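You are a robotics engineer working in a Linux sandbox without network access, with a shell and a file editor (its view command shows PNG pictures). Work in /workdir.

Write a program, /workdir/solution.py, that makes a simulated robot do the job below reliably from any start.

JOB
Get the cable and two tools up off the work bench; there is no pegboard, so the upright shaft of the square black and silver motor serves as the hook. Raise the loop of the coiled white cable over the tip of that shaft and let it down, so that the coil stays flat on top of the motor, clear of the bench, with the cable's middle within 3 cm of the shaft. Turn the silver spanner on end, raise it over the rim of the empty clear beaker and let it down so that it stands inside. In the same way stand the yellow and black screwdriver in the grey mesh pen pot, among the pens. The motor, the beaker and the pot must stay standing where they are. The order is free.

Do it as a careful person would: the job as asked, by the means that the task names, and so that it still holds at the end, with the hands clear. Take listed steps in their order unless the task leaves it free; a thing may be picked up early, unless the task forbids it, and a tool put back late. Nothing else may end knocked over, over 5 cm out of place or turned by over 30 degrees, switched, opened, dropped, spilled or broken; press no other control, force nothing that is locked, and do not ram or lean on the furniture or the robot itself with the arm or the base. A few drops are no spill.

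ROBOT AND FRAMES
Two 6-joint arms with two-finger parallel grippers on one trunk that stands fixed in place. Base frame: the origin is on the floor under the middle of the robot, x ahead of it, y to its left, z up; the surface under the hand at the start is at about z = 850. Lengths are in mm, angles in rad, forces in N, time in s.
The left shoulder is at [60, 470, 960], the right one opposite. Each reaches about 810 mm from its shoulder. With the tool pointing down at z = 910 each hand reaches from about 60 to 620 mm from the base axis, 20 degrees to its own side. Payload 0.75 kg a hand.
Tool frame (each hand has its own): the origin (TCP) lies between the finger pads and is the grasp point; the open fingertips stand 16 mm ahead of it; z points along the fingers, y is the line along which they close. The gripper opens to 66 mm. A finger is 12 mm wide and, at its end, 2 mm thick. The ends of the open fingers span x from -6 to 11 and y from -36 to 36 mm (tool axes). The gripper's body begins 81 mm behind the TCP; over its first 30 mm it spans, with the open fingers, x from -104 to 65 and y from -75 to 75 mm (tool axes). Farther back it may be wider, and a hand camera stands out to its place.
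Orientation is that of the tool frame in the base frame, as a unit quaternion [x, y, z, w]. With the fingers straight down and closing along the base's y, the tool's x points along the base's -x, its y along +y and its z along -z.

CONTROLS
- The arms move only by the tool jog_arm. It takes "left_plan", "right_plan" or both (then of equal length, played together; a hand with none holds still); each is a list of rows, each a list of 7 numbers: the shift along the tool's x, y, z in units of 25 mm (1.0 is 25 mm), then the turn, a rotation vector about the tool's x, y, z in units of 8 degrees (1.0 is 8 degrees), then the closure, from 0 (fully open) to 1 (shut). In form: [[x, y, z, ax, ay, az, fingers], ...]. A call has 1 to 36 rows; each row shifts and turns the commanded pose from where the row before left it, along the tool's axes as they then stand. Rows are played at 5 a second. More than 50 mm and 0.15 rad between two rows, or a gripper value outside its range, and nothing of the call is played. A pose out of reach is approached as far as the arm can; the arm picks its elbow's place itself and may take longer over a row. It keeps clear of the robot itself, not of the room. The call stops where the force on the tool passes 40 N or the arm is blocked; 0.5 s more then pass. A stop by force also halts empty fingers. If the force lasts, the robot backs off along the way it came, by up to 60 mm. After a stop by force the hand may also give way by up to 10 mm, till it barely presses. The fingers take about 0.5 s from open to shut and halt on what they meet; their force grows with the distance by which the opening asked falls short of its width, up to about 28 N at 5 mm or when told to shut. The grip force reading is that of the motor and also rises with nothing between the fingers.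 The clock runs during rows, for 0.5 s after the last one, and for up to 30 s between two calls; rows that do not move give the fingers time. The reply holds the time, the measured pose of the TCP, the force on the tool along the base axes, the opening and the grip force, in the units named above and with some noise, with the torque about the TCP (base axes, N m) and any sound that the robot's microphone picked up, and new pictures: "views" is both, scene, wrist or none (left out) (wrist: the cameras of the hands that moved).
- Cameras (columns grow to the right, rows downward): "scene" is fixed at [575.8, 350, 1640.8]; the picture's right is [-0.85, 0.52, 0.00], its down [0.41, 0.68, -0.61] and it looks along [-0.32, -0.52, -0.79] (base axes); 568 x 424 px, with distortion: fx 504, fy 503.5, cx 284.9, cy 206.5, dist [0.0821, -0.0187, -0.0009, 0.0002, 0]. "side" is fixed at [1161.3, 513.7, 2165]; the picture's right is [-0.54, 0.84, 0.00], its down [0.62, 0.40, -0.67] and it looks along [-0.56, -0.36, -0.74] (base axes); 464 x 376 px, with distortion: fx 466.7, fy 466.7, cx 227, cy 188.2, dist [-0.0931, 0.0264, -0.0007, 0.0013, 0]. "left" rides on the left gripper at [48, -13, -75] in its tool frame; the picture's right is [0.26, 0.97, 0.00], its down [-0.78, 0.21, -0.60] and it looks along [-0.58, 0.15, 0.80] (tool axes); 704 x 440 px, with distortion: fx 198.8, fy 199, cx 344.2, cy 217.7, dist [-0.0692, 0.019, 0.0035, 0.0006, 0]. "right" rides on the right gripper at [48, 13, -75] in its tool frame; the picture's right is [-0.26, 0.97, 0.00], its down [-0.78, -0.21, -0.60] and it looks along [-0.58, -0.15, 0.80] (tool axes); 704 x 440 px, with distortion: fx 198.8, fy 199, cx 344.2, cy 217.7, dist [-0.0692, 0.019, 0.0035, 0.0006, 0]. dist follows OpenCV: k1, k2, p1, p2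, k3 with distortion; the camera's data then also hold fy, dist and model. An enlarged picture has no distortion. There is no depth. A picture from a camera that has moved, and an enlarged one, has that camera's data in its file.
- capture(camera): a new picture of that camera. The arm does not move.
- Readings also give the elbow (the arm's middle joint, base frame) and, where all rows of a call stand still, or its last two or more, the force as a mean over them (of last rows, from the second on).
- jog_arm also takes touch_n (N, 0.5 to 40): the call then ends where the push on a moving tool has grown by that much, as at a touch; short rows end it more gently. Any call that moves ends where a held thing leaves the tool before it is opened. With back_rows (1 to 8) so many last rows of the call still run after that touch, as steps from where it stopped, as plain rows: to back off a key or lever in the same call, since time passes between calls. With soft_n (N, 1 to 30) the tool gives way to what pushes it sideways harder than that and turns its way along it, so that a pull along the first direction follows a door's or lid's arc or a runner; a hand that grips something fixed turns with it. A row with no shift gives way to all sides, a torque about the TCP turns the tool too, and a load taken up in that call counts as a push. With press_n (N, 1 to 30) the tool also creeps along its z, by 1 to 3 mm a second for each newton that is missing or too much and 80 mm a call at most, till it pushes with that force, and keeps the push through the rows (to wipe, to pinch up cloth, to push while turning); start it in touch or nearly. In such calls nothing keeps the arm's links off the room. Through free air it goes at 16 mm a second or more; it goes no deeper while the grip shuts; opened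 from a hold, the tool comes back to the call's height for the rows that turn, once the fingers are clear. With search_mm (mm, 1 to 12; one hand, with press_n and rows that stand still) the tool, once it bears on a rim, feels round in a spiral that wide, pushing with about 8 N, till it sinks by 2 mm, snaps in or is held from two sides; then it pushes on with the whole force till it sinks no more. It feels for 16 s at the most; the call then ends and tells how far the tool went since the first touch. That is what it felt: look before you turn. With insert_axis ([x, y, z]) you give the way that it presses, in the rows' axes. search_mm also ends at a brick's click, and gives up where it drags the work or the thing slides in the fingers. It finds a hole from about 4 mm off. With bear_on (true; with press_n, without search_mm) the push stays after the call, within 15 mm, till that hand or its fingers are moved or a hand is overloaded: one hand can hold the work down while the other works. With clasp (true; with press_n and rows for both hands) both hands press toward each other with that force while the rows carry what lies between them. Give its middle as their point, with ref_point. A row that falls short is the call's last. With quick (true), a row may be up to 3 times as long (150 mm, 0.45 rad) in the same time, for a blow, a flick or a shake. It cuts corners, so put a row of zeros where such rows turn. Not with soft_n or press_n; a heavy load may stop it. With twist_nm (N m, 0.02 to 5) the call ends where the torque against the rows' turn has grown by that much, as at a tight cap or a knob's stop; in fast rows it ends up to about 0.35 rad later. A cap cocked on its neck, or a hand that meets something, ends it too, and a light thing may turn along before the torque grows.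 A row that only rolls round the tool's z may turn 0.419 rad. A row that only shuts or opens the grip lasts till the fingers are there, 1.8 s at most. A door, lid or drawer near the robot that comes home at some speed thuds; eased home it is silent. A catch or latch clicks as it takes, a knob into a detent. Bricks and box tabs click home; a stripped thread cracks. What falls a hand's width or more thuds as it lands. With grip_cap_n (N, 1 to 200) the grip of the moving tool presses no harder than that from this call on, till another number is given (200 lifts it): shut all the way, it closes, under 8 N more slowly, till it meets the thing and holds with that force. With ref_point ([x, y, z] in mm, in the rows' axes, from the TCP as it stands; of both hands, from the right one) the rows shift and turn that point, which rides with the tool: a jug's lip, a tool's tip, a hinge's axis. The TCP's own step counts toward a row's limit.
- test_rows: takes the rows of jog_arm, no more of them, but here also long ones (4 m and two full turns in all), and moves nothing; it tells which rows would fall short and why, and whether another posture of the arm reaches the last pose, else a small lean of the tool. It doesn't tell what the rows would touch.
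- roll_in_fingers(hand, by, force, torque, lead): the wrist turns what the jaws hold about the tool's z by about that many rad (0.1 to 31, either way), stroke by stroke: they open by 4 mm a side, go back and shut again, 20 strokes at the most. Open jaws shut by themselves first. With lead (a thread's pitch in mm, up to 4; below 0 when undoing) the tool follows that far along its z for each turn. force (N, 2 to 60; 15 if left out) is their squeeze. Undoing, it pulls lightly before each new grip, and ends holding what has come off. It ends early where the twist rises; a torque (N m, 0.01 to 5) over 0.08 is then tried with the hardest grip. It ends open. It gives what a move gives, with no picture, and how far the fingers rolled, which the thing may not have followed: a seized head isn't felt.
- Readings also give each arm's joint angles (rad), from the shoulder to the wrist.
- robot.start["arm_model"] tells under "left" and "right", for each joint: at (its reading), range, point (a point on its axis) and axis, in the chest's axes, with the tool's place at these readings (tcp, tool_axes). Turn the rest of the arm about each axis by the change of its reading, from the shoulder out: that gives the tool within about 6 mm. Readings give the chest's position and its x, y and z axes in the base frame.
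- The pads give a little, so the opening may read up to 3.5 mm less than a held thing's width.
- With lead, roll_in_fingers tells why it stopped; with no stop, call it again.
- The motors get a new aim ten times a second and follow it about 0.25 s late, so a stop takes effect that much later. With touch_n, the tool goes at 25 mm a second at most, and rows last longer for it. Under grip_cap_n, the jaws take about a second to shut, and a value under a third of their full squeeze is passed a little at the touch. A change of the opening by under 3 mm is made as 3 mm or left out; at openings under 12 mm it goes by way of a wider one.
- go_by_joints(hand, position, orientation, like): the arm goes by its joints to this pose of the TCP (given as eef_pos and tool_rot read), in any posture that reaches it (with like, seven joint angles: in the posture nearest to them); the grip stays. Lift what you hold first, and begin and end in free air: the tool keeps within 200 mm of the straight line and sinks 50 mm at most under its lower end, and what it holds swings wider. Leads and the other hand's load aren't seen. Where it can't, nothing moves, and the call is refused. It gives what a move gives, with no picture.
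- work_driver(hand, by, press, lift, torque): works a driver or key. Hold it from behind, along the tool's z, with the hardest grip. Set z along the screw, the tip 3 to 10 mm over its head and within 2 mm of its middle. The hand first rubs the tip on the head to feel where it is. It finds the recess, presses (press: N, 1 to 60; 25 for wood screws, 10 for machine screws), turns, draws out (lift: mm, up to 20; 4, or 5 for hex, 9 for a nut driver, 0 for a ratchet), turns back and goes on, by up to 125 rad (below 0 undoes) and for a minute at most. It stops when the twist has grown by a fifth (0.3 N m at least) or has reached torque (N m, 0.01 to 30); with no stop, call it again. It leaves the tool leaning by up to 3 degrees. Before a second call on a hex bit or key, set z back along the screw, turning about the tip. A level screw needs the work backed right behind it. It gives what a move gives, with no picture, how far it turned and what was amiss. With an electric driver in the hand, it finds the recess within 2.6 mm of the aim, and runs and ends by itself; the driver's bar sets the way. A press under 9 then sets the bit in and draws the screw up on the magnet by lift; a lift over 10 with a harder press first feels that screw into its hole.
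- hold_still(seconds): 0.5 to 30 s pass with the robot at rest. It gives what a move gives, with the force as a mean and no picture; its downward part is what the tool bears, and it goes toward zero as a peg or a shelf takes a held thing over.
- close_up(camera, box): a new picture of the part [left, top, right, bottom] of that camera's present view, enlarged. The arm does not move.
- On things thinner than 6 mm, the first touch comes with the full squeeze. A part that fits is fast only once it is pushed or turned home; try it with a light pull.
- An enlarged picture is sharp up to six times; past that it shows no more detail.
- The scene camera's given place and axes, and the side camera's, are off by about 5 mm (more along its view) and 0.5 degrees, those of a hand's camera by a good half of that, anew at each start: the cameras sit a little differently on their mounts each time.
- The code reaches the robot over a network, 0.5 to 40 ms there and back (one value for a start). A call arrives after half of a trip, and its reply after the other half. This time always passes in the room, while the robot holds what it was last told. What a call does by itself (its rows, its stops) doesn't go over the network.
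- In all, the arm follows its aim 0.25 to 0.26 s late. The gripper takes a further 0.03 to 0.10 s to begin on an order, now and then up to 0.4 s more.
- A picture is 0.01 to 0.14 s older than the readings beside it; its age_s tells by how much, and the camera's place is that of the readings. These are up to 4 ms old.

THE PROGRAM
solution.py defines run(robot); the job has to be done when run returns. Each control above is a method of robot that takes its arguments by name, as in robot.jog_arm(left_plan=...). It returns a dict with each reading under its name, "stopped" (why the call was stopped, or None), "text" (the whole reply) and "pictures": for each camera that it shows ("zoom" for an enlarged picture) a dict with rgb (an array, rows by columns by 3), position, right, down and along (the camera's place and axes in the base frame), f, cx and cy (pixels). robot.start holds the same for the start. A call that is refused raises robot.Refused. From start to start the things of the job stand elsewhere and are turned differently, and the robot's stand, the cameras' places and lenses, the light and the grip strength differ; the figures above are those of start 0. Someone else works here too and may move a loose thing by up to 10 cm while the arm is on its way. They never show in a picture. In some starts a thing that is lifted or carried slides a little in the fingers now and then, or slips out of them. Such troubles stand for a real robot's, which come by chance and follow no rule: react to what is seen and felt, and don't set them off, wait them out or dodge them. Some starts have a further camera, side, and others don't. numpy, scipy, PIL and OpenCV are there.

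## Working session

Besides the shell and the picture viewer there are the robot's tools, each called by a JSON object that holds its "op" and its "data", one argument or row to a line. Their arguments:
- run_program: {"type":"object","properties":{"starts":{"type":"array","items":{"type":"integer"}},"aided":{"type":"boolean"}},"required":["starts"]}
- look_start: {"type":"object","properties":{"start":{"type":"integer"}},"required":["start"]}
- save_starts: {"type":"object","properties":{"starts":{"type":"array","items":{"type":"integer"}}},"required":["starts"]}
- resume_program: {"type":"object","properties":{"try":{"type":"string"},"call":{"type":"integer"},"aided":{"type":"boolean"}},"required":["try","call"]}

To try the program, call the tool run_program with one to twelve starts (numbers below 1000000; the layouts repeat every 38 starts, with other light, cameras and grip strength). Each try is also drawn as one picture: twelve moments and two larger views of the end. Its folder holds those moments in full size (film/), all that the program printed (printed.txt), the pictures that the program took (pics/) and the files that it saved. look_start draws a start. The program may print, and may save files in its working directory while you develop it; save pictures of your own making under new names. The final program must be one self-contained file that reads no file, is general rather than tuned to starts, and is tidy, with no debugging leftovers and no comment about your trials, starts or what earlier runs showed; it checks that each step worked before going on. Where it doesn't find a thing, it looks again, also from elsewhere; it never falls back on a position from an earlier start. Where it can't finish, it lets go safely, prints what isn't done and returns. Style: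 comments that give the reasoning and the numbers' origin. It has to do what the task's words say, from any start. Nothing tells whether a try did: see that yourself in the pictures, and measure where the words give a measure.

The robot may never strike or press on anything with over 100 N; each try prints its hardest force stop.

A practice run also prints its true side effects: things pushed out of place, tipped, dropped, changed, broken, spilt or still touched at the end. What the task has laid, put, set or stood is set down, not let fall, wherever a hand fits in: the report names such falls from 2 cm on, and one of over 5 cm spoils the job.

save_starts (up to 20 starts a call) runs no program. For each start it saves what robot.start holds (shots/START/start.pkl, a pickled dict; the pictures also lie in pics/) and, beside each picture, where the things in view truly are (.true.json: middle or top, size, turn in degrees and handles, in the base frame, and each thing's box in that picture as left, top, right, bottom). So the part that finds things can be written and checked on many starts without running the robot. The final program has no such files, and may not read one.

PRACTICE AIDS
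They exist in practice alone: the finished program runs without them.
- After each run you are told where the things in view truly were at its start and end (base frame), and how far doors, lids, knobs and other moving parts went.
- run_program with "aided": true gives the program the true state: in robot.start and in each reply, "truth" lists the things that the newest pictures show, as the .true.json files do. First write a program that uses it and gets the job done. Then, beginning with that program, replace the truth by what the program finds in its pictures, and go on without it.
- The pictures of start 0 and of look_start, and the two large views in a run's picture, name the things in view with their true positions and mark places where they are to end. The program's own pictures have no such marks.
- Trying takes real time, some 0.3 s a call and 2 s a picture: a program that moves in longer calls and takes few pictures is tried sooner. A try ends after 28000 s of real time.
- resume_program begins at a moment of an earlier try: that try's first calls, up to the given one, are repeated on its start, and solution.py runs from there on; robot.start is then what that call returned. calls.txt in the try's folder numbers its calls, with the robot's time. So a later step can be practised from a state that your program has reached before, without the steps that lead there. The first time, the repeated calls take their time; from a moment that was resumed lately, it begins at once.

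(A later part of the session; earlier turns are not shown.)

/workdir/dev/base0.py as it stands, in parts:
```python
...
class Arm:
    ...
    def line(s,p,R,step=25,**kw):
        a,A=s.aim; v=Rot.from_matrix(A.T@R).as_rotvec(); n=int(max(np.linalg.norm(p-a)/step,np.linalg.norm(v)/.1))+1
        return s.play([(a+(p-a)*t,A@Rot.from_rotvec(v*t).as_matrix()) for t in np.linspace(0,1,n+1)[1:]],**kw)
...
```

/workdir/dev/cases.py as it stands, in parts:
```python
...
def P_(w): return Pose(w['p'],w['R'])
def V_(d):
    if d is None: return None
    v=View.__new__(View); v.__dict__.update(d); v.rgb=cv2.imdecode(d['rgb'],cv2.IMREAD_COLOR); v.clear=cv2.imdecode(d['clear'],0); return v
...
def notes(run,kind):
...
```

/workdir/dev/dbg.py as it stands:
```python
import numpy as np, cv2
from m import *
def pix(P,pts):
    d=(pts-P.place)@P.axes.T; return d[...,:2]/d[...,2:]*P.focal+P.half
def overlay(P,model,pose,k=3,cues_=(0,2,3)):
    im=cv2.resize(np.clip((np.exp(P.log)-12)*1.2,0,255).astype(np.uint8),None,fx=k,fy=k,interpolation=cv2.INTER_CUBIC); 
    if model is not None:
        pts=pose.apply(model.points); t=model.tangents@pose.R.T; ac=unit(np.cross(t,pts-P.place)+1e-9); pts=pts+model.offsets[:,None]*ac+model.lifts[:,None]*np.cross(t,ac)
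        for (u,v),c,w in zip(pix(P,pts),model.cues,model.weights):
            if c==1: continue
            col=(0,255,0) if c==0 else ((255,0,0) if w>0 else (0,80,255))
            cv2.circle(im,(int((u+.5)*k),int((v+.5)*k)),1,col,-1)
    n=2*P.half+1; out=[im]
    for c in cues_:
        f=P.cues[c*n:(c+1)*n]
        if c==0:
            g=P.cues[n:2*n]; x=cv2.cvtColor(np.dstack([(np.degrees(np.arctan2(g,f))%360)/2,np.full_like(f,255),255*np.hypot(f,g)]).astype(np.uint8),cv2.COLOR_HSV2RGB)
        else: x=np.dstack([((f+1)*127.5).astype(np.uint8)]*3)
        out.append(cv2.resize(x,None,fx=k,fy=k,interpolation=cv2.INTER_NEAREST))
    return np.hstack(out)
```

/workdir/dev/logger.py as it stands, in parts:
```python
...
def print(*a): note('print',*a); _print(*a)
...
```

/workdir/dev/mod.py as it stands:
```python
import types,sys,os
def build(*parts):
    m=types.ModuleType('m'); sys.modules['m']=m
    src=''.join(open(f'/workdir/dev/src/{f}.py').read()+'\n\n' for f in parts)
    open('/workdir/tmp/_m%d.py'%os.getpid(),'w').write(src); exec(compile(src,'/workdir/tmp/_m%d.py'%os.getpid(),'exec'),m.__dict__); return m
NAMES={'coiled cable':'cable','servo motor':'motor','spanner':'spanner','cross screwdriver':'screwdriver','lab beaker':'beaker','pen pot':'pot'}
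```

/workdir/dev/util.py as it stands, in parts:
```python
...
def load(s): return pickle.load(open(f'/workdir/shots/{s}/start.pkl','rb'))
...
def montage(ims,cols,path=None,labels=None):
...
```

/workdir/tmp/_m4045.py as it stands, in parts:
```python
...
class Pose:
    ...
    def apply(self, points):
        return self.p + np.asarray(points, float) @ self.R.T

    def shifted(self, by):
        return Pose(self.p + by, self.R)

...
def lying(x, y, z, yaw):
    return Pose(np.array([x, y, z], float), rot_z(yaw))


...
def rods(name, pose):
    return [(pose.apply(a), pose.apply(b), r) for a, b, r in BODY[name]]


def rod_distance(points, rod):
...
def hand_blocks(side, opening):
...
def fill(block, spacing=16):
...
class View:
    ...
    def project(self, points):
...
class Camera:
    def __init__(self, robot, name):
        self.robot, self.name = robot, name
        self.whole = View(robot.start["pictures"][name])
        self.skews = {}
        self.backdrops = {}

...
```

View /workdir/tmp/a.png

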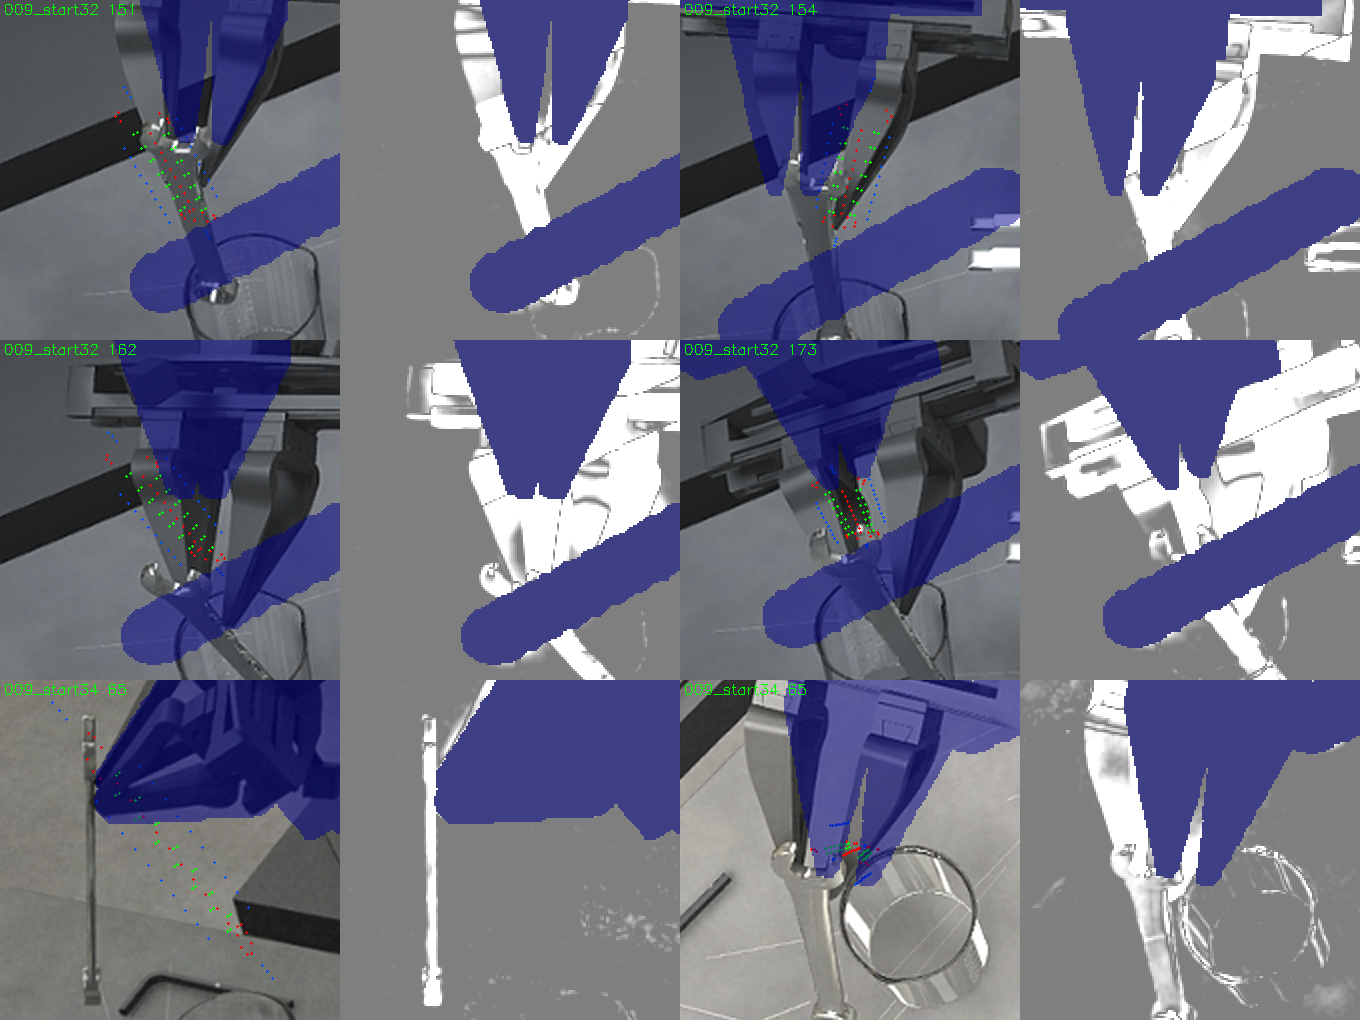

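```bash
cd /workdir/dev; python lg.py 009_start27 0 48 | cut -c1-170 | grep -v -E "capture s|close_up|in place|state"; python lg.py 009_start27 0 2 q l | grep -E "motor|cable" | cut -c1-120 | uniq
```

```text
0 start
1 t22 l 10  d197 c0.00 [ 191.8  296.8 1130.8] w 66.0 F [ 6.  -9.7  8.2] 
2 t23 l 1  d4 c0.00 [ 189.5  300.7 1129.7] w 66.0 F [ 5.6 -9.6  6.2] 
3 t26 r 11  d224 c0.00 [ 190.  -297.7 1128.9] w 66.0 F [7.2 8.3 7.1] 
8 t33 r 13  d269 c0.48 [ 216.1  -40.9 1031.5] w 33.9 F [-0.2 -1.5  5.2] 
9 t34 r 1  d10 c0.48 [ 214.4  -36.8 1022.2] w 33.9 F [-0.3 -2.3  5.2] 
12 capture right
     # lookout cable True <314 47 856 az-89 el0> [[0.87 <343 59 856 az-91 el0>] [0.79 <337 58 856 az-86 el0>] [0.78 <347 59 856 az-98 el0>]] P <214 -37 1022 az-139 el-38>
     # print Setback: no hand can take it from where it lies. 
13 t40 r 13  d274 c0.48 [ 189.3 -295.4 1118.8] w 33.9 F [ 1.8  5.  -3.5] 
14 t41 r 2  d12 c0.48 [ 190.5 -301.2 1129.6] w 33.9 F [ 0.4  3.3 -6.7] 
     # print Setback: no hand can take it from where it lies. 
23 t52 r 18  d319 c0.48 [ 213.5   53.1 1028.4] w 33.9 F [ -0.9 -23.3  -4.8] 
24 t53 r 1  d7 c0.48 [ 213.    59.6 1022.6] w 33.9 F [ -0.3 -23.2  -6. ] 
27 capture right
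     # lookout cable True <343 58 856 az-89 el0> [[0.82 <349 44 856 az-94 el0>] [0.76 <346 44 856 az-90 el0>] [0.68 <356 44 856 az-103 el0>]] P <213 60 1023 az-179 el-38>
28 t58 r 6  d126 c0.48 [332.   71.8 993.1] w 33.9 F [-2.  -0.1  4.2] 
29 t60 r 7  d76 c0.48 [334.2  71.2 917.2] w 33.9 F [-0.5  0.4  6.1] 
30 capture right
     # hover cable 0.91 1.00 <349 44 856 az-94 el0> <333 49 856 az-93 el0> P <334 71 917 az-163 el-37>  TRUE [316  29 857] -90
31 t61 r 3  d35 c0.48 [320.7  74.1 887. ] w 33.9 F [0.4 2.2 5.2] 
32 t62 r 1  d3 c0.48 [318.1  75.3 884.4] w 33.9 F [1.7 3.5 4.6] 
33 t65 r 15 P d0 c0.48 [317.9  76.5 871.7] w 34.5 F [-1.7 -5.3  8.9] 
34 t67 r 7 P d0 c0.48 [317.9  76.5 871.7] w 34.5 F [-2.3 -4.5  8.6] 
     # down cable 4.78 <318 76 867 az-163 el-38> <318 76 872 az-163 el-38>  TRUE [316  29 857] -90
35 t69 r 6 P d0 c1.00 [318.5  75.3 871.1] w 12.3 F [-1.8 -3.   8.4] 
     # shut cable 12.30 <318 75 871 az-163 el-38>  TRUE [334  26 857] -71
36 t72 r 11  d130 c1.00 [315.3  75.  964.7] w 12.3 F [ 1.5  3.6 -9. ] 
37 t76 r 19  d235 c1.00 [ 542.    -2.7 1014.3] w 12.3 F [-16.3 -14.3  -2.9] 
38 t77 r 3  d29 c1.00 [546.7  -2.8 989.9] w 12.3 F [-0.1 -0.8  5. ] 
39 t78 r 1  d6 c1.00 [544.2  -1.9 983.9] w 12.3 F [1.4 1.1 4.3] 
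     # sight cable 1.31 1.89 2 <572 -16 973 az-59 el0> <590 -19 981 az-39 el-3> <578 -24 850 az80 el0> [P P] False <544 -2 984 az-129 el-38>  TRUE [585 -33 977] -38
42 t83 r 4  d24 c1.00 [521.4  -6.  943.9] w 12.3 F [20.9 20.8 -1.2] 
43 t84 r 3  d31 c1.00 [523.4  -8.9 972.1] w 12.3 F [14.8 13.7 -2.5] 
     # sight cable 1.21 1.72 2 <554 -7 971 az-29 el0> <559 -10 967 az-29 el6> <562 -10 850 az80 el0> [P P] False <523 -9 972 az-116 el-38>  TRUE [570 -34 970] -28
46 t92 r 18  d212 c1.00 [ 318.8   73.2 1032.7] w 12.3 F [ -2.4 -13.9  -1.4] 
47 t94 r 3  d32 c1.00 [ 317.    75.9 1001.9] w 12.3 F [ -5.4 -17.6  -3.9] 
48 t96 r 8  d91 c1.00 [319.5  76.1 911.4] w 12.3 F [-0.9 -1.1  4.7] 
     # locate motor scene False 0.86 1.00 <561 -16 850 az80 el0>  TRUE [558 -24 897] -9
     # locate motor side False 0.86 1.00 <556 -34 850 az80 el0>  TRUE [558 -24 897] -9
     # locate motor scene False 0.86 1.00 <561 -16 850 az-8 el0>  TRUE [558 -24 897] -9
     # locate motor side False 0.86 1.00 <557 -34 850 az-8 el0>  TRUE [558 -24 897] -9
     # locate motor scene False 0.86 1.00 <561 -16 850 az80 el0>  TRUE [558 -24 897] -9
     # locate motor side False 0.86 1.00 <556 -34 850 az80 el0>  TRUE [558 -24 897] -9
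     # locate motor scene False 0.86 1.00 <561 -17 850 az-8 el0>  TRUE [558 -24 897] -9
     # locate motor side False 0.86 1.00 <557 -35 850 az-8 el0>  TRUE [558 -24 897] -9
     # locate cable scene False 1.03 1.00 <317 56 856 az-89 el0>  TRUE [316  29 857] -90
     # locate cable side False 0.98 1.00 <312 39 856 az-89 el0>  TRUE [316  29 857] -90
     # locate cable scene False 1.03 1.00 <316 56 856 az-87 el0>  TRUE [316  29 857] -90
     # locate cable side False 0.98 1.00 <312 38 856 az-89 el0>  TRUE [316  29 857] -90
     # locate cable scene False 1.03 1.00 <317 56 856 az-89 el0>  TRUE [316  29 857] -90
     # locate cable side False 0.98 1.00 <312 38 856 az-89 el0>  TRUE [316  29 857] -90
     # locate cable scene False 1.03 1.00 <316 56 856 az-87 el0>  TRUE [316  29 857] -90
     # locate cable side False 0.98 1.00 <312 38 856 az-89 el0>  TRUE [316  29 857] -90
```

```bash
cd /workdir/dev; cat > /tmp/t4.py <<'E'
import sys; sys.path.insert(0,'/workdir/dev')
from cases import *
ims=[]
for s in (32,12,24,3):
    S=load(s); V=View(S['pictures']['scene']); 
    xs=np.arange(100,320,.8); ys=np.arange(-250,150,.8); X,Y=np.meshgrid(xs,ys,indexing='ij')
    im=cv2.remap(V.rgb,V.project(np.stack([X,Y,0*X+850],-1)).astype(np.float32),None,cv2.INTER_CUBIC); im=np.clip(im*1.8,0,255).astype(np.uint8)
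    for x in range(100,320,20): cv2.line(im,(0,int((x-100)/.8)),(12,int((x-100)/.8)),(0,255,0)); cv2.putText(im,str(x),(14,int((x-100)/.8)+4),0,.35,(0,255,0))
    print(s,V.place); ims.append(im)
montage(ims,2,'/workdir/tmp/a.png')
c=[c for c in notes('009_start32','down') if c['w'][1]=='spanner'][0]; tool=P_(c['w'][4])
off=np.array(c['T']['spanner']['centre'])-P_([h for h in notes('009_start32','hover') if h['w'][1]=='spanner'][0]['w'][5]).p
for k,b in enumerate(hand_blocks('right',42)):
    pts=tool.shifted(off).apply(fill(b,5)); print(k,'zmin %.0f'%(pts[:,2].min()-850),'xmin %.0f'%pts[:,0].min(),{n:round(min(rod_distance(pts,r).min() for r in rods(n,lying(*c['T'][n]['centre'][:2],850,0)))) for n in('beaker','motor')},round(min(rod_distance(pts,r).min() for r in rods('cable',lying(407,-109,926,np.radians(-116))))))
E
python /tmp/t4.py
```

```text
32 [ 955.7 -420.  1860.3]
12 [ 816.4 -396.4 1536.7]
24 [ 701.8  320.3 1637.1]
3 [1128.5 -410.5 1797.1]
0 zmin 13 xmin 314 {'beaker': 78, 'motor': 29} 14
1 zmin 58 xmin 312 {'beaker': 81, 'motor': 29} 16
2 zmin 12 xmin 251 {'beaker': 106, 'motor': 92} 72
3 zmin 57 xmin 249 {'beaker': 115, 'motor': 92} 74
4 zmin 86 xmin 215 {'beaker': 93, 'motor': 18} 8
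5 zmin 61 xmin 290 {'beaker': 155, 'motor': 55} 61
6 zmin 136 xmin 271 {'beaker': 83, 'motor': 91} 64
7 zmin 109 xmin 251 {'beaker': 122, 'motor': 62} 59
```

View /workdir/tmp/a.png

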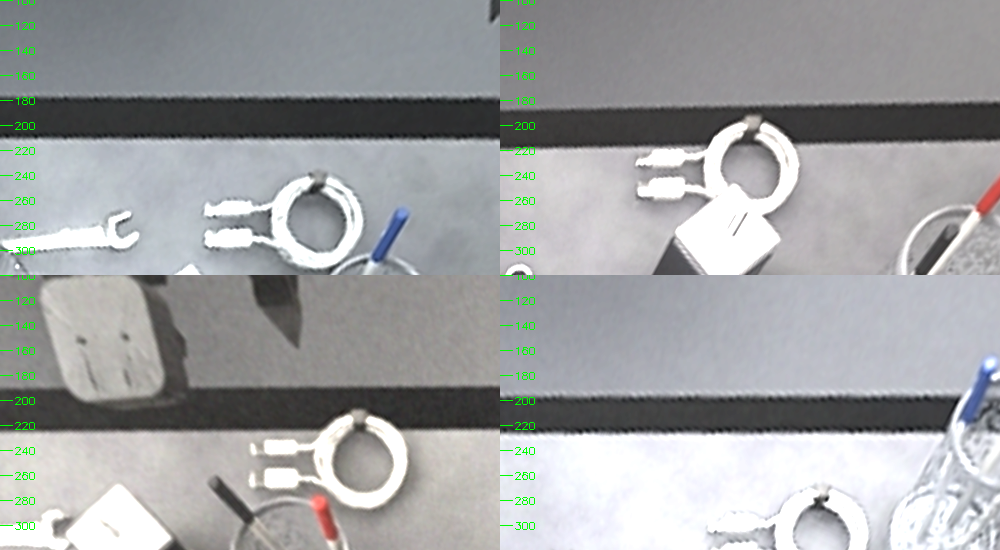

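```bash
cd /workdir/dev; cat > /tmp/t5.py <<'E'
import sys; sys.path.insert(0,'/workdir/dev')
from cases import *
ims=[];lab=[]
for k,c in enumerate(notes('010_start2','touch')):
    if k not in(0,1,3,9): continue
    w=c['w']; V=V_(w[4]['view']); im=V.rgb.copy(); im[V.clear==0]//=2; ims.append(im[:,120:600]); lab.append('touch %d'%k)
for k,c in enumerate(notes('010_start2','hover')):
    if k not in(1,3): continue
    w=c['w']; V=V_(w[6]['view']); im=V.rgb.copy(); ims.append(im[:,120:600]); lab.append('hover %d %.2f/%.2f'%(k,w[2],w[3]))
montage(ims,3,'/workdir/tmp/a.png',lab)
E
python /tmp/t5.py
```

```text
(no output)
```

View /workdir/tmp/a.png

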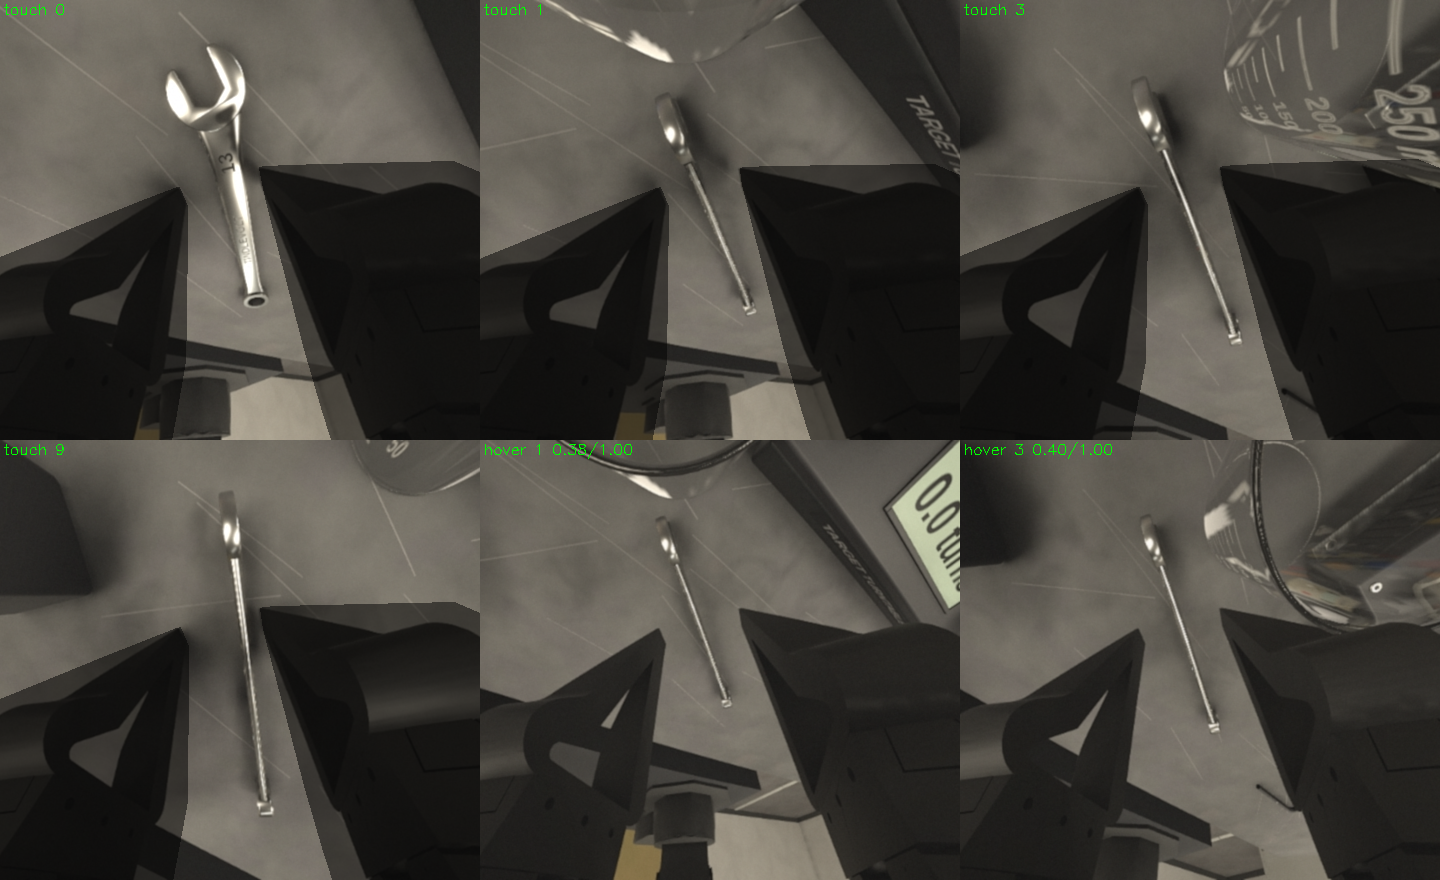

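```bash
cd /workdir/dev; cat mk.sh; wc -l src/*; cat src/a_geom.py src/b_see.py
```

```text
#!/bin/bash
# usage: mk.sh [log|scene|final]
cd /workdir/dev
for f in a_geom b_see c_arm d_plan e_job; do cat src/$f.py; echo; echo; done > ../solution.py
[ "$1" != final ] && cat logger.py >> ../solution.py
[ "$1" = scene ] && sed -i 's/^_SCENE_ONLY=False/_SCENE_ONLY=True/' ../solution.py
python -m py_compile ../solution.py && wc -l ../solution.py
  170 src/a_geom.py
  272 src/b_see.py
   99 src/c_arm.py
  233 src/d_plan.py
  332 src/e_job.py
 1106 total
import itertools
from dataclasses import dataclass

import cv2
import numpy as np
from scipy.spatial import ConvexHull
from scipy.spatial.transform import Rotation

BENCH = 850.0
UP = np.array([0.0, 0.0, 1.0])
RING_R, RING_TUBE, RING_TO_MIDDLE = 30.0, 5.5, 21.5
MOTOR_H, SHAFT_H = 70.0, 94.0
RIM = {"beaker": (34.5, 95.0), "pot": (38.5, 97.0)}
FLOOR = 4.0
LENGTH = {"spanner": 172.0, "screwdriver": 204.0}
REST = {"cable": 6.0, "spanner": 4.0, "screwdriver": 15.0}
TARGET = {"cable": "motor", "spanner": "beaker", "screwdriver": "pot"}


def unit(v):
    return v / np.linalg.norm(v, axis=-1, keepdims=True)


def level(angle):
    return np.array([np.cos(angle), np.sin(angle), 0.0])


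def bearing(v):
    return np.arctan2(v[1], v[0])


def rot_y(a):
    c, s = np.cos(a), np.sin(a)
    return np.array([[c, 0, s], [0, 1, 0], [-s, 0, c]])


def rot_z(a):
    c, s = np.cos(a), np.sin(a)
    return np.array([[c, -s, 0], [s, c, 0], [0, 0, 1]])


def turn(vector):
    return Rotation.from_rotvec(vector).as_matrix()


def turn_between(a, b):
    return Rotation.from_matrix(b @ a.T).as_rotvec()


def flat_distance(a, b):
    return np.linalg.norm((a - b)[:2])


@dataclass
class Pose:
    p: np.ndarray
    R: np.ndarray

    def __matmul__(self, other):
        return Pose(self.p + self.R @ other.p, self.R @ other.R)

    def inverse(self):
        return Pose(-self.R.T @ self.p, self.R.T)

    def apply(self, points):
        return self.p + np.asarray(points, float) @ self.R.T

    def shifted(self, by):
        return Pose(self.p + by, self.R)

    def toward(self, other, t):
        return Pose(self.p + t * (other.p - self.p), turn(t * turn_between(self.R, other.R)) @ self.R)


def lying(x, y, z, yaw):
    return Pose(np.array([x, y, z], float), rot_z(yaw))


def pen_rods():
    return [(15.5 * level(a) + FLOOR * UP, 41 * level(a) + 144 * UP, 5) for a in np.radians([0, 120, 240])]


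BODY = {
    "cable": [((0, 0, -6), (0, 0, 8), 35), ((35, 12, 0), (88, 12, 0), 7), ((35, -12, 0), (88, -12, 0), 7)],
    "spanner": [((-87, 0, 0), (87, 0, 0), 6), ((-73, 0, -3), (-73, 0, 4), 15), ((77, 0, -3), (77, 0, 5), 11)],
    "screwdriver": [((-102, 0, 0), (6, 0, 0), 17), ((6, 0, 0), (102, 0, 0), 3)],
    "motor": [((0, 0, 0), (0, 0, MOTOR_H), 38), ((0, 0, 0), (0, 0, SHAFT_H), 4)],
    "beaker": [((0, 0, 0), (0, 0, 95), 38)],
    "pot": [((0, 0, 0), (0, 0, 98), 41)] + pen_rods(),
    "stood tool": [((0, 0, 95), (0, 0, 195), 70)],
}


def rods(name, pose):
    return [(pose.apply(a), pose.apply(b), r) for a, b, r in BODY[name]]


def rod_distance(points, rod):
    a, b, radius = rod
    length = np.linalg.norm(b - a)
    offset = points - (a + b) / 2
    along = offset @ ((b - a) / length)
    radial = np.sqrt(np.maximum((offset ** 2).sum(-1) - along ** 2, 0)) - radius
    axial = np.abs(along) - length / 2
    return np.hypot(np.maximum(radial, 0), np.maximum(axial, 0)) + np.minimum(np.maximum(radial, axial), 0)


def carried_balls(name):
    if name == "cable":
        ring = [(*RING_R * level(a), RING_TUBE) for a in np.arange(12) * np.pi / 6]
        return np.array(ring + [(x, y, 0, 6) for x in (58, 80) for y in (-13, 13)])
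    half = LENGTH[name] / 2
    return np.array([(x, 0, 0, (17 if x < 11 else 3) if name == "screwdriver" else 10)
                     for x in np.linspace(-half + 10, half - 4, 12)])


UPPER_ARM, FOREARM, HAND, KINK = 305.9, 300.0, 199.7, 0.1974
JOINT_LOW = np.array([-3.05, -1.81, 0.55, -3.05, 0.2, -3.05])
JOINT_HIGH = np.array([3.05, 1.22, 2.75, 3.05, 2.19, 3.05])


def forward(shoulder, q):
    heading = rot_z(q[0])
    elbow = shoulder + UPPER_ARM * (heading @ rot_y(q[1] + KINK))[:, 2]
    forearm = heading @ rot_y(q[1] + q[2])
    R = forearm @ rot_z(q[3]) @ rot_y(q[4]) @ rot_z(q[5])
    return Pose(elbow + FOREARM * forearm[:, 2] + HAND * R[:, 2], R), elbow


def inverse(shoulder, pose):
    w = pose.p - HAND * pose.R[:, 2] - shoulder
    bend = np.arccos(np.clip((w @ w - UPPER_ARM ** 2 - FOREARM ** 2) / (2 * UPPER_ARM * FOREARM), -1, 1))
    lift = (np.arctan2(np.hypot(w[0], w[1]), w[2]) - KINK
            - np.arctan2(FOREARM * np.sin(bend), UPPER_ARM + FOREARM * np.cos(bend)))
    M = (rot_z(bearing(w)) @ rot_y(lift + bend + KINK)).T @ pose.R
    return np.array([bearing(w), lift, bend + KINK, np.arctan2(M[1, 2], M[0, 2]),
                     np.arccos(np.clip(M[2, 2], -1, 1)), np.arctan2(M[2, 1], -M[2, 0])])


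def joint_room(q):
    return min((q - JOINT_LOW).min(), (JOINT_HIGH - q).min())


def pointing(heading, lean=0.0, flipped=False):
    return rot_z(heading) @ rot_y(np.pi - lean) @ rot_z(np.pi * flipped)


def hand_blocks(side, opening):
    def block(*ends):
        return np.array([[x, y, end[4]] for end in ends for x in end[:2] for y in end[2:4]], float)

    blocks = []
    for sign in (1, -1):
        tip, root = sign * (opening / 2 + np.array([[0, 2], [0, 21]]))
        blocks += [block((-5, 7, *tip, 16), (-29, 31, *root, -50)), block((-29, 31, *root, -50), (-24, 26, *root, -81))]
    y = 13 if side == "right" else -13
    return blocks + [block((-27, 27, -75, 75, -81), (-27, 27, -75, 75, -106)),
                     block((46, 65, y - 9, y + 9, -73), (27, 65, y - 9, y + 9, -95)),
                     block((-104, -60, -22, 22, -88), (-104, -25, -22, 22, -132)),
                     block((-25, 25, -30, 30, -106), (-25, 25, -30, 30, -220))]


def fill(block, spacing=16):
    corners = block.reshape(2, 2, 2, 3)
    weights = []
    for axis in range(3):
        edge = np.linalg.norm(np.diff(corners, axis=axis), axis=-1).max()
        t = np.linspace(0, 1, int(edge / spacing) + 2)
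        weights.append(np.stack([1 - t, t], 1))
    return np.einsum("ai,bj,ck,ijkx->abcx", *weights, corners).reshape(-1, 3)
EDGE, EDGE_ACROSS, LIGHT, SHINE, SHADE, YELLOW, CAP, NEW = range(8)


class View:
    def __init__(self, picture, hidden=()):
        self.rgb = picture["rgb"]
        self.place = np.array(picture["position"], float)
        self.axes = np.array([picture[key] for key in ("right", "down", "along")], float)
        self.focal = np.array([picture["f"], picture.get("fy", picture["f"])])
        self.centre = np.array([picture["cx"], picture["cy"]])
        self.dist = picture.get("dist", np.zeros(5))
        self.size = np.array(self.rgb.shape[1::-1])
        self.clear = np.full(self.rgb.shape[:2], 255, np.uint8)
        for points in hidden:
            pixels = self.project(points)
            pixels = pixels[pixels[:, 0] > -1e4]
            if len(pixels) > 2:
                cv2.fillConvexPoly(self.clear, cv2.convexHull(pixels.astype(np.int32)), 0)

    def project(self, points):
        seen = (np.asarray(points, float) - self.place) @ self.axes.T
        x, y = np.moveaxis(seen[..., :2] / np.maximum(seen[..., 2:], 1e-3), -1, 0)
        k1, k2, p1, p2, k3 = self.dist
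        r2 = x * x + y * y
        gain = 1 + r2 * (k1 + r2 * (k2 + r2 * k3))
        bent = np.stack([x * gain + 2 * p1 * x * y + p2 * (r2 + 2 * x * x),
                         y * gain + 2 * p2 * x * y + p1 * (r2 + 2 * y * y)], -1)
        limit = 2.2 * ((np.maximum(self.centre, self.size - self.centre) / self.focal) ** 2).sum()
        return np.where((r2 < limit)[..., None], self.centre + self.focal * bent, -1e5)


def blur(image, sigma):
    return cv2.GaussianBlur(image, (0, 0), sigma)


def cues(log, earlier, clear, grain):
    usual = (log[clear] if clear.any() else log[0])[::7]
    bright = edged = blur(log.mean(2), 0.7)
    new = np.zeros_like(bright)
    if earlier is not None:
        change = blur(log - earlier, 0.8)
        change -= cv2.medianBlur(np.clip(128.5 + 200 * change, 0, 255).astype(np.uint8), 61) / np.float32(200) - 0.64
        edged = change.mean(2)
        new = np.clip((np.sqrt((change ** 2).mean(2)) - 0.03) / 0.15, 0, 1)
    gx, gy = (cv2.Sobel(edged, cv2.CV_32F, *order, scale=1 / 8) for order in ((1, 0), (0, 1)))
    xx, yy, xy = (blur(product, 0.9) for product in (gx * gx, gy * gy, gx * gy))
    energy = xx + yy + 0.02 ** 2
    light = np.tanh((bright - np.median(usual.mean(1))) / 0.5)
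    disc = cv2.getStructuringElement(cv2.MORPH_ELLIPSE, (2 * round(4 / grain) + 1,) * 2)
    shine, shade = (np.tanh(cv2.morphologyEx(bright, hat, disc) / 0.1) for hat in (cv2.MORPH_TOPHAT, cv2.MORPH_BLACKHAT))
    r, g, b = np.moveaxis(blur(log, 1.0) - np.median(usual - usual.mean(1, keepdims=True), 0), -1, 0)
    yellow = np.clip((g - b - np.abs(r - g - 0.1) - 0.1) / 0.25, 0, 1)
    cap = np.clip((np.maximum(r - np.maximum(g, b), b - r) - 0.15) / 0.25, 0, 1)
    return (xx - yy) / energy, 2 * xy / energy, light, shine, shade, yellow, cap, new


class Patch:
    def __init__(self, view, centre, radius, earlier=None):
        self.place = view.place
        along = unit(centre - view.place)
        right = unit(np.cross(view.axes[1], along))
        self.axes = np.array([right, np.cross(along, right), along])
        distance = np.linalg.norm(centre - view.place)
        grain = np.clip(distance / view.focal[0], 1.0, 1.8)
        self.focal, self.half = distance / grain, int(radius / grain)
        steps = np.arange(-self.half, self.half + 1) / self.focal
        rays = along + steps[None, :, None] * right + steps[:, None, None] * self.axes[1]

        def resample(source):
            pixels = source.project(source.place + rays).astype(np.float32)
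            shrink = source.focal[0] / self.focal
            rgb = blur(source.rgb, 0.4 * shrink) if shrink > 1.3 else source.rgb
            rgb = cv2.remap(rgb, pixels, None, cv2.INTER_LINEAR, borderMode=cv2.BORDER_REPLICATE)
            clear = cv2.erode(cv2.remap(source.clear, pixels, None, cv2.INTER_NEAREST), np.ones((5, 5), np.uint8))
            return np.log(rgb + np.float32(12)), clear > 0

        self.log, clear = resample(view)
        earlier, was_clear = resample(earlier) if earlier else (None, True)
        clear &= was_clear
        clear[[0, -1]] = clear[:, [0, -1]] = False
        self.clear = clear.astype(np.float32)
        self.cues = np.concatenate([cue * clear for cue in cues(self.log, earlier, clear, grain)]).astype(np.float32)

    def share(self, points):
        seen = (points - self.place) @ self.axes.T
        pixels = self.half + self.focal * seen[:, :2] / np.maximum(seen[:, 2:], 1)
        return float(cv2.remap(self.clear, pixels.astype(np.float32)[None], None, cv2.INTER_NEAREST).mean())

    def score(self, model, R, places):
        points, tangents = model.points @ R.T, model.tangents @ R.T
        rays = points + places.mean(0) - self.place
        across = unit(np.cross(tangents, rays) + 1e-9)
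        points = points + model.offsets[:, None] * across + model.lifts[:, None] * np.cross(tangents, across)
        points, rays, tangents = points @ self.axes.T, rays @ self.axes.T, tangents @ self.axes.T
        run = tangents[:, :2] * rays[:, 2:] - rays[:, :2] * tangents[:, 2:]
        double = 2 * np.arctan2(run[:, 1], run[:, 0])
        weights = model.weights * np.select([model.cues == EDGE, model.cues == EDGE_ACROSS],
                                            [-np.cos(double), -np.sin(double)], 1)
        origins, points = ((places - self.place) @ self.axes.T).astype(np.float32), points.astype(np.float32)
        scale = np.float32(self.focal) / np.maximum(origins[:, 2:] + points[:, 2], 1)
        u = (origins[:, :1] + points[:, 0]) * scale + self.half
        v = np.clip((origins[:, 1:2] + points[:, 1]) * scale + self.half, 0, 2 * self.half)
        v += (model.cues * (2 * self.half + 1)).astype(np.float32)
        return cv2.remap(self.cues, u, v, cv2.INTER_LINEAR) @ weights.astype(np.float32)


def segment(a, b, count, thick=0):
    points = np.linspace(a, b, count)
    return [(point, unit(points[-1] - points[0]), thick) for point in points]


def axis(low, high, count, thick=0, y=0):
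    return segment((low, y, 0), (high, y, 0), count, thick)


def circle(centre, radius, count, span=(0, 360)):
    angles = np.radians(span[0] + (np.arange(count) + 0.5) / count * (span[1] - span[0]))
    return [(centre + radius * level(a), level(a + np.pi / 2), 0) for a in angles]


def square(half, z, count):
    corners = [half * 2 ** 0.5 * level(a) + z * UP for a in np.radians([45, 135, 225, 315, 45])]
    return [spot for a, b in zip(corners, corners[1:]) for spot in segment(a + (b - a) / 6, b + (a - b) / 6, count)]


def pens(low, high, count):
    return [spot for a, b, _ in pen_rods() for spot in segment(a + low * (b - a), a + high * (b - a), count)]


class Model:
    def __init__(self, period, *parts):
        rows, self.marks = [], []
        for spots, *marks in parts:
            for cue, offset, weight in marks:
                self.marks.append((cue, offset, weight))
                sides = {-offset, offset}
                channels = (EDGE, EDGE_ACROSS) if cue == EDGE else (cue,)
                rows += [(*point, *tangent, side, max(thick ** 2 - side ** 2, 0) ** 0.5, channel,
                          weight / len(spots) / len(sides), len(self.marks) - 1)
                         for (point, tangent, thick), side, channel in itertools.product(spots, sides, channels)]
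        table = np.array(rows)
        self.points, self.tangents = table[:, :3], table[:, 3:6]
        self.offsets, self.lifts, self.cues = table[:, 6], table[:, 7], table[:, 8].astype(int)
        counted = (self.cues != EDGE_ACROSS) & (table[:, 9] > 0)
        self.weights = table[:, 9] / table[counted, 9].sum()
        self.part = table[:, 10].astype(int)
        self.outline = self.points[counted]
        self.reach = np.hypot(*self.outline[:, :2].T).max()
        self.period = np.radians(period)


HANDLE = [(axis(-93, -87, 2, 14), (YELLOW, 6, 2), (YELLOW, 24, -2)),
          (axis(-74, -28, 3, 15), (YELLOW, 0, -2.5)),
          (axis(-16, 0, 2, 13), (YELLOW, 7, 3), (YELLOW, 21, -2)),
          (axis(-112, 16, 2), (YELLOW, 0, -1.5))]
MODELS = {
    "cable": Model(
        360,
        (circle((0, 0, 0), RING_R, 14, (-70, 250)), (EDGE, RING_TUBE, 3), (LIGHT, 0, 4), (LIGHT, 10, -4)),
        (axis(57, 71, 2, y=12.5) + axis(57, 71, 2, y=-12.5), (EDGE, 6, 1.2), (LIGHT, 0, 1.8), (LIGHT, 12, -1))),
    "spanner": Model(
        360,
        (segment((-52, 7.5, 0), (60, 5.2, 0), 7) + segment((-52, -7.5, 0), (60, -5.2, 0), 7), (EDGE, 0, 2)),
        (axis(-52, 60, 6), (LIGHT, 2, 1.5), (SHINE, 3, 1), (LIGHT, 11, -0.7), (EDGE, 19, -0.5), (YELLOW, 0, -2)),
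        (axis(-115, -97, 2) + axis(97, 115, 2), (EDGE, 5, -0.7)),
        (circle((75.5, 0, 1), 8.5, 8, (-140, 140)), (EDGE, 0, 2), (SHINE, 0, 0.3)),
        (circle((75.5, 0, 1), 2, 2), (SHINE, 0, -0.4), (SHADE, 0, 1)),
        (circle((-72, 0, 0), 12.5, 3, (50, 145)) + circle((-72, 0, 0), 12.5, 3, (-145, -50)),
         (EDGE, 0, 0.7), (SHINE, 0, 1.2), (LIGHT, 0, 0.3))),
    "screwdriver": Model(
        360,
        *HANDLE,
        (axis(-75, -30, 4, 15), (LIGHT, 6, -0.5)),
        (axis(-85, -35, 4), (EDGE, 16.5, 0.8)),
        (axis(14, 82, 7), (EDGE, 2, 2.4), (SHINE, 0, 1.8))),
    "motor": Model(
        90,
        (square(27, MOTOR_H - 1, 3), (EDGE, 0, 4)),
        (square(21, MOTOR_H, 2), (LIGHT, 0, 3)),
        (square(34, MOTOR_H - 4, 2), (LIGHT, 0, -2)),
        (square(27, 3, 2), (EDGE, 0, 1.5)),
        (square(24, 35, 2), (LIGHT, 0, -1)),
        (segment((0, 0, MOTOR_H + 5), (0, 0, SHAFT_H - 4), 2), (EDGE, 3.5, 1.3), (SHADE, 3, 0.7))),
    "beaker": Model(
        0,
        (circle((0, 0, 95), 34, 24), (EDGE, 0, 2.5), (SHADE, 0, 5), (SHADE, 4, -2.5), (SHINE, 0, -1)),
        (circle((0, 0, 2), 32, 12), (EDGE, 0, 1.2)),
        (segment((0, 0, 15), (0, 0, 80), 5), (EDGE, 32.5, 1.7), (SHADE, 32.5, 0.5))),
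    "pot": Model(
        120,
        (circle((0, 0, 97), 39, 20), (EDGE, 0, 3), (SHINE, 0, 4), (SHINE, 4.5, -1.5)),
        (circle((0, 0, 3), 39, 12), (EDGE, 0, 2.5)),
        (pens(0.8, 0.95, 2), (CAP, 0, 3), (CAP, 10, -2), (EDGE, 4, 1.5), (LIGHT, 0, -1.5)),
        (pens(0.25, 0.65, 3), (EDGE, 3, 1.5), (LIGHT, 0, 1))),
}


RAISED = {
    "cable": MODELS["cable"],
    "spanner": Model(
        360,
        (segment((-52, 7, 0), (60, 5.2, 0), 7) + segment((-52, -7, 0), (60, -5.2, 0), 7), (EDGE, 1, 3)),
        (axis(-52, 60, 10), (NEW, 0, 4), (NEW, 13, -3)),
        (circle((75.5, 0, 1), 8.5, 8), (NEW, 0, 1.5)),
        (circle((-72, 0, 0), 11.5, 3, (50, 145)) + circle((-72, 0, 0), 11.5, 3, (-145, -50)), (NEW, 0, 1.5)),
        (axis(-110, -98, 3) + axis(98, 110, 3), (NEW, 0, -3))),
    "screwdriver": Model(
        360,
        *HANDLE,
        (axis(22, 96, 8), (EDGE, 2, 2.5), (NEW, 0, 2.5), (NEW, 8, -2), (YELLOW, 0, -2)),
        (axis(110, 122, 3), (NEW, 0, -1))),
}
STOOD = {**RAISED, "screwdriver": Model(360, *HANDLE, (axis(-78, -24, 5), (NEW, 8, 2), (NEW, 25, -1.5), (EDGE, 16, 1)))}


def grid(spans, steps):
    axes = [np.arange(-int(span / step), int(span / step) + 1) * step for span, step in zip(spans, steps)]
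    return np.stack(np.meshgrid(*axes, indexing="ij"), -1).reshape(-1, len(axes))


def fit(patches, model, pose, shift, twist, step=3.0, doubt=0.02):
    spans = np.array([*shift, *twist], float)
    steps = step * np.array([1, 1, 1, *[1 / model.reach] * 3])
    best, window = np.zeros(6), spans
    for _ in range(3):
        moves, turns = best[:3] + grid(window[:3], steps[:3]), best[3:] + grid(window[3:], steps[3:])
        scores = np.array([sum(patch.score(model, R, pose.p + moves) for patch in patches) for R in turn(turns) @ pose.R])
        away = ((moves / (spans[:3] + 1e-9)) ** 2).sum(1) + ((turns / (spans[3:] + 1e-9)) ** 2).sum(1)[:, None]
        k, n = np.unravel_index(np.argmax(scores - doubt * away), scores.shape)
        best = np.concatenate([moves[n], turns[k]])
        window, steps = 1.01 * steps * (spans > 0), steps / 2
    return float(scores[k, n]), Pose(pose.p + best[:3], turn(best[3:]) @ pose.R)


def search(patch, model, centre, spans, count=8):
    found = []
    step = 6.0 / model.reach
    yaws = np.linspace(0, model.period, int(model.period / step) + 1, endpoint=False)
    tiles = np.ceil(np.array(spans) / 72).astype(int)
    half = np.array(spans) / tiles
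    for i, j in np.ndindex(*tiles):
        places = centre + (*((2 * np.array([i, j]) + 1 - tiles) * half), 0) + grid((*(half + 2), 0), (4, 4, 1))
        if patch.share(places[::37]) == 0:
            continue
        scores = np.array([patch.score(model, rot_z(yaw), places) for yaw in yaws])
        best, turned = scores.max(0), scores.argmax(0)
        for _ in range(3):
            n = best.argmax()
            found.append((best[n], Pose(places[n], rot_z(yaws[turned[n]]))))
            best[np.linalg.norm(places - places[n], axis=1) < 12] = -1
    found.sort(key=lambda item: -item[0])
    twist = (0, 0, step if model.period else 0)
    return sorted((fit([patch], model, pose, (4, 4, 0), twist, 2.0, 0) for _, pose in found[:count]), key=lambda item: -item[0])


def share(patch, model, pose):
    return patch.share(pose.apply(model.outline))


def leaning(patch, name, end, foot):
    found = []
    feet = grid((32, 32, 0), (4, 4, 1))
    rolls = (0, 45, 90, 135) if name == "spanner" else (0,)
    for angles in itertools.product(range(0, 360, 10), (10, 18, 24, 30, 35), rolls):
        heading, lean, roll = np.radians(angles)
        frame = rot_z(heading) @ rot_y(lean) @ rot_z(roll)
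        inside = np.maximum(np.linalg.norm(feet, axis=1), np.linalg.norm(feet + 92 * np.tan(lean) * level(heading), axis=1)) < 38
        places = foot + feet[inside] + LENGTH[name] / 2 * frame[:, 2]
        R = frame @ rot_y(end * np.pi / 2)
        scores = patch.score(STOOD[name], R, places)
        found.append((scores.max(), Pose(places[scores.argmax()], R)))
    return fit([patch], STOOD[name], max(found, key=lambda item: item[0])[1], (4, 4, 4), (0.06, 0.06, 0))
```

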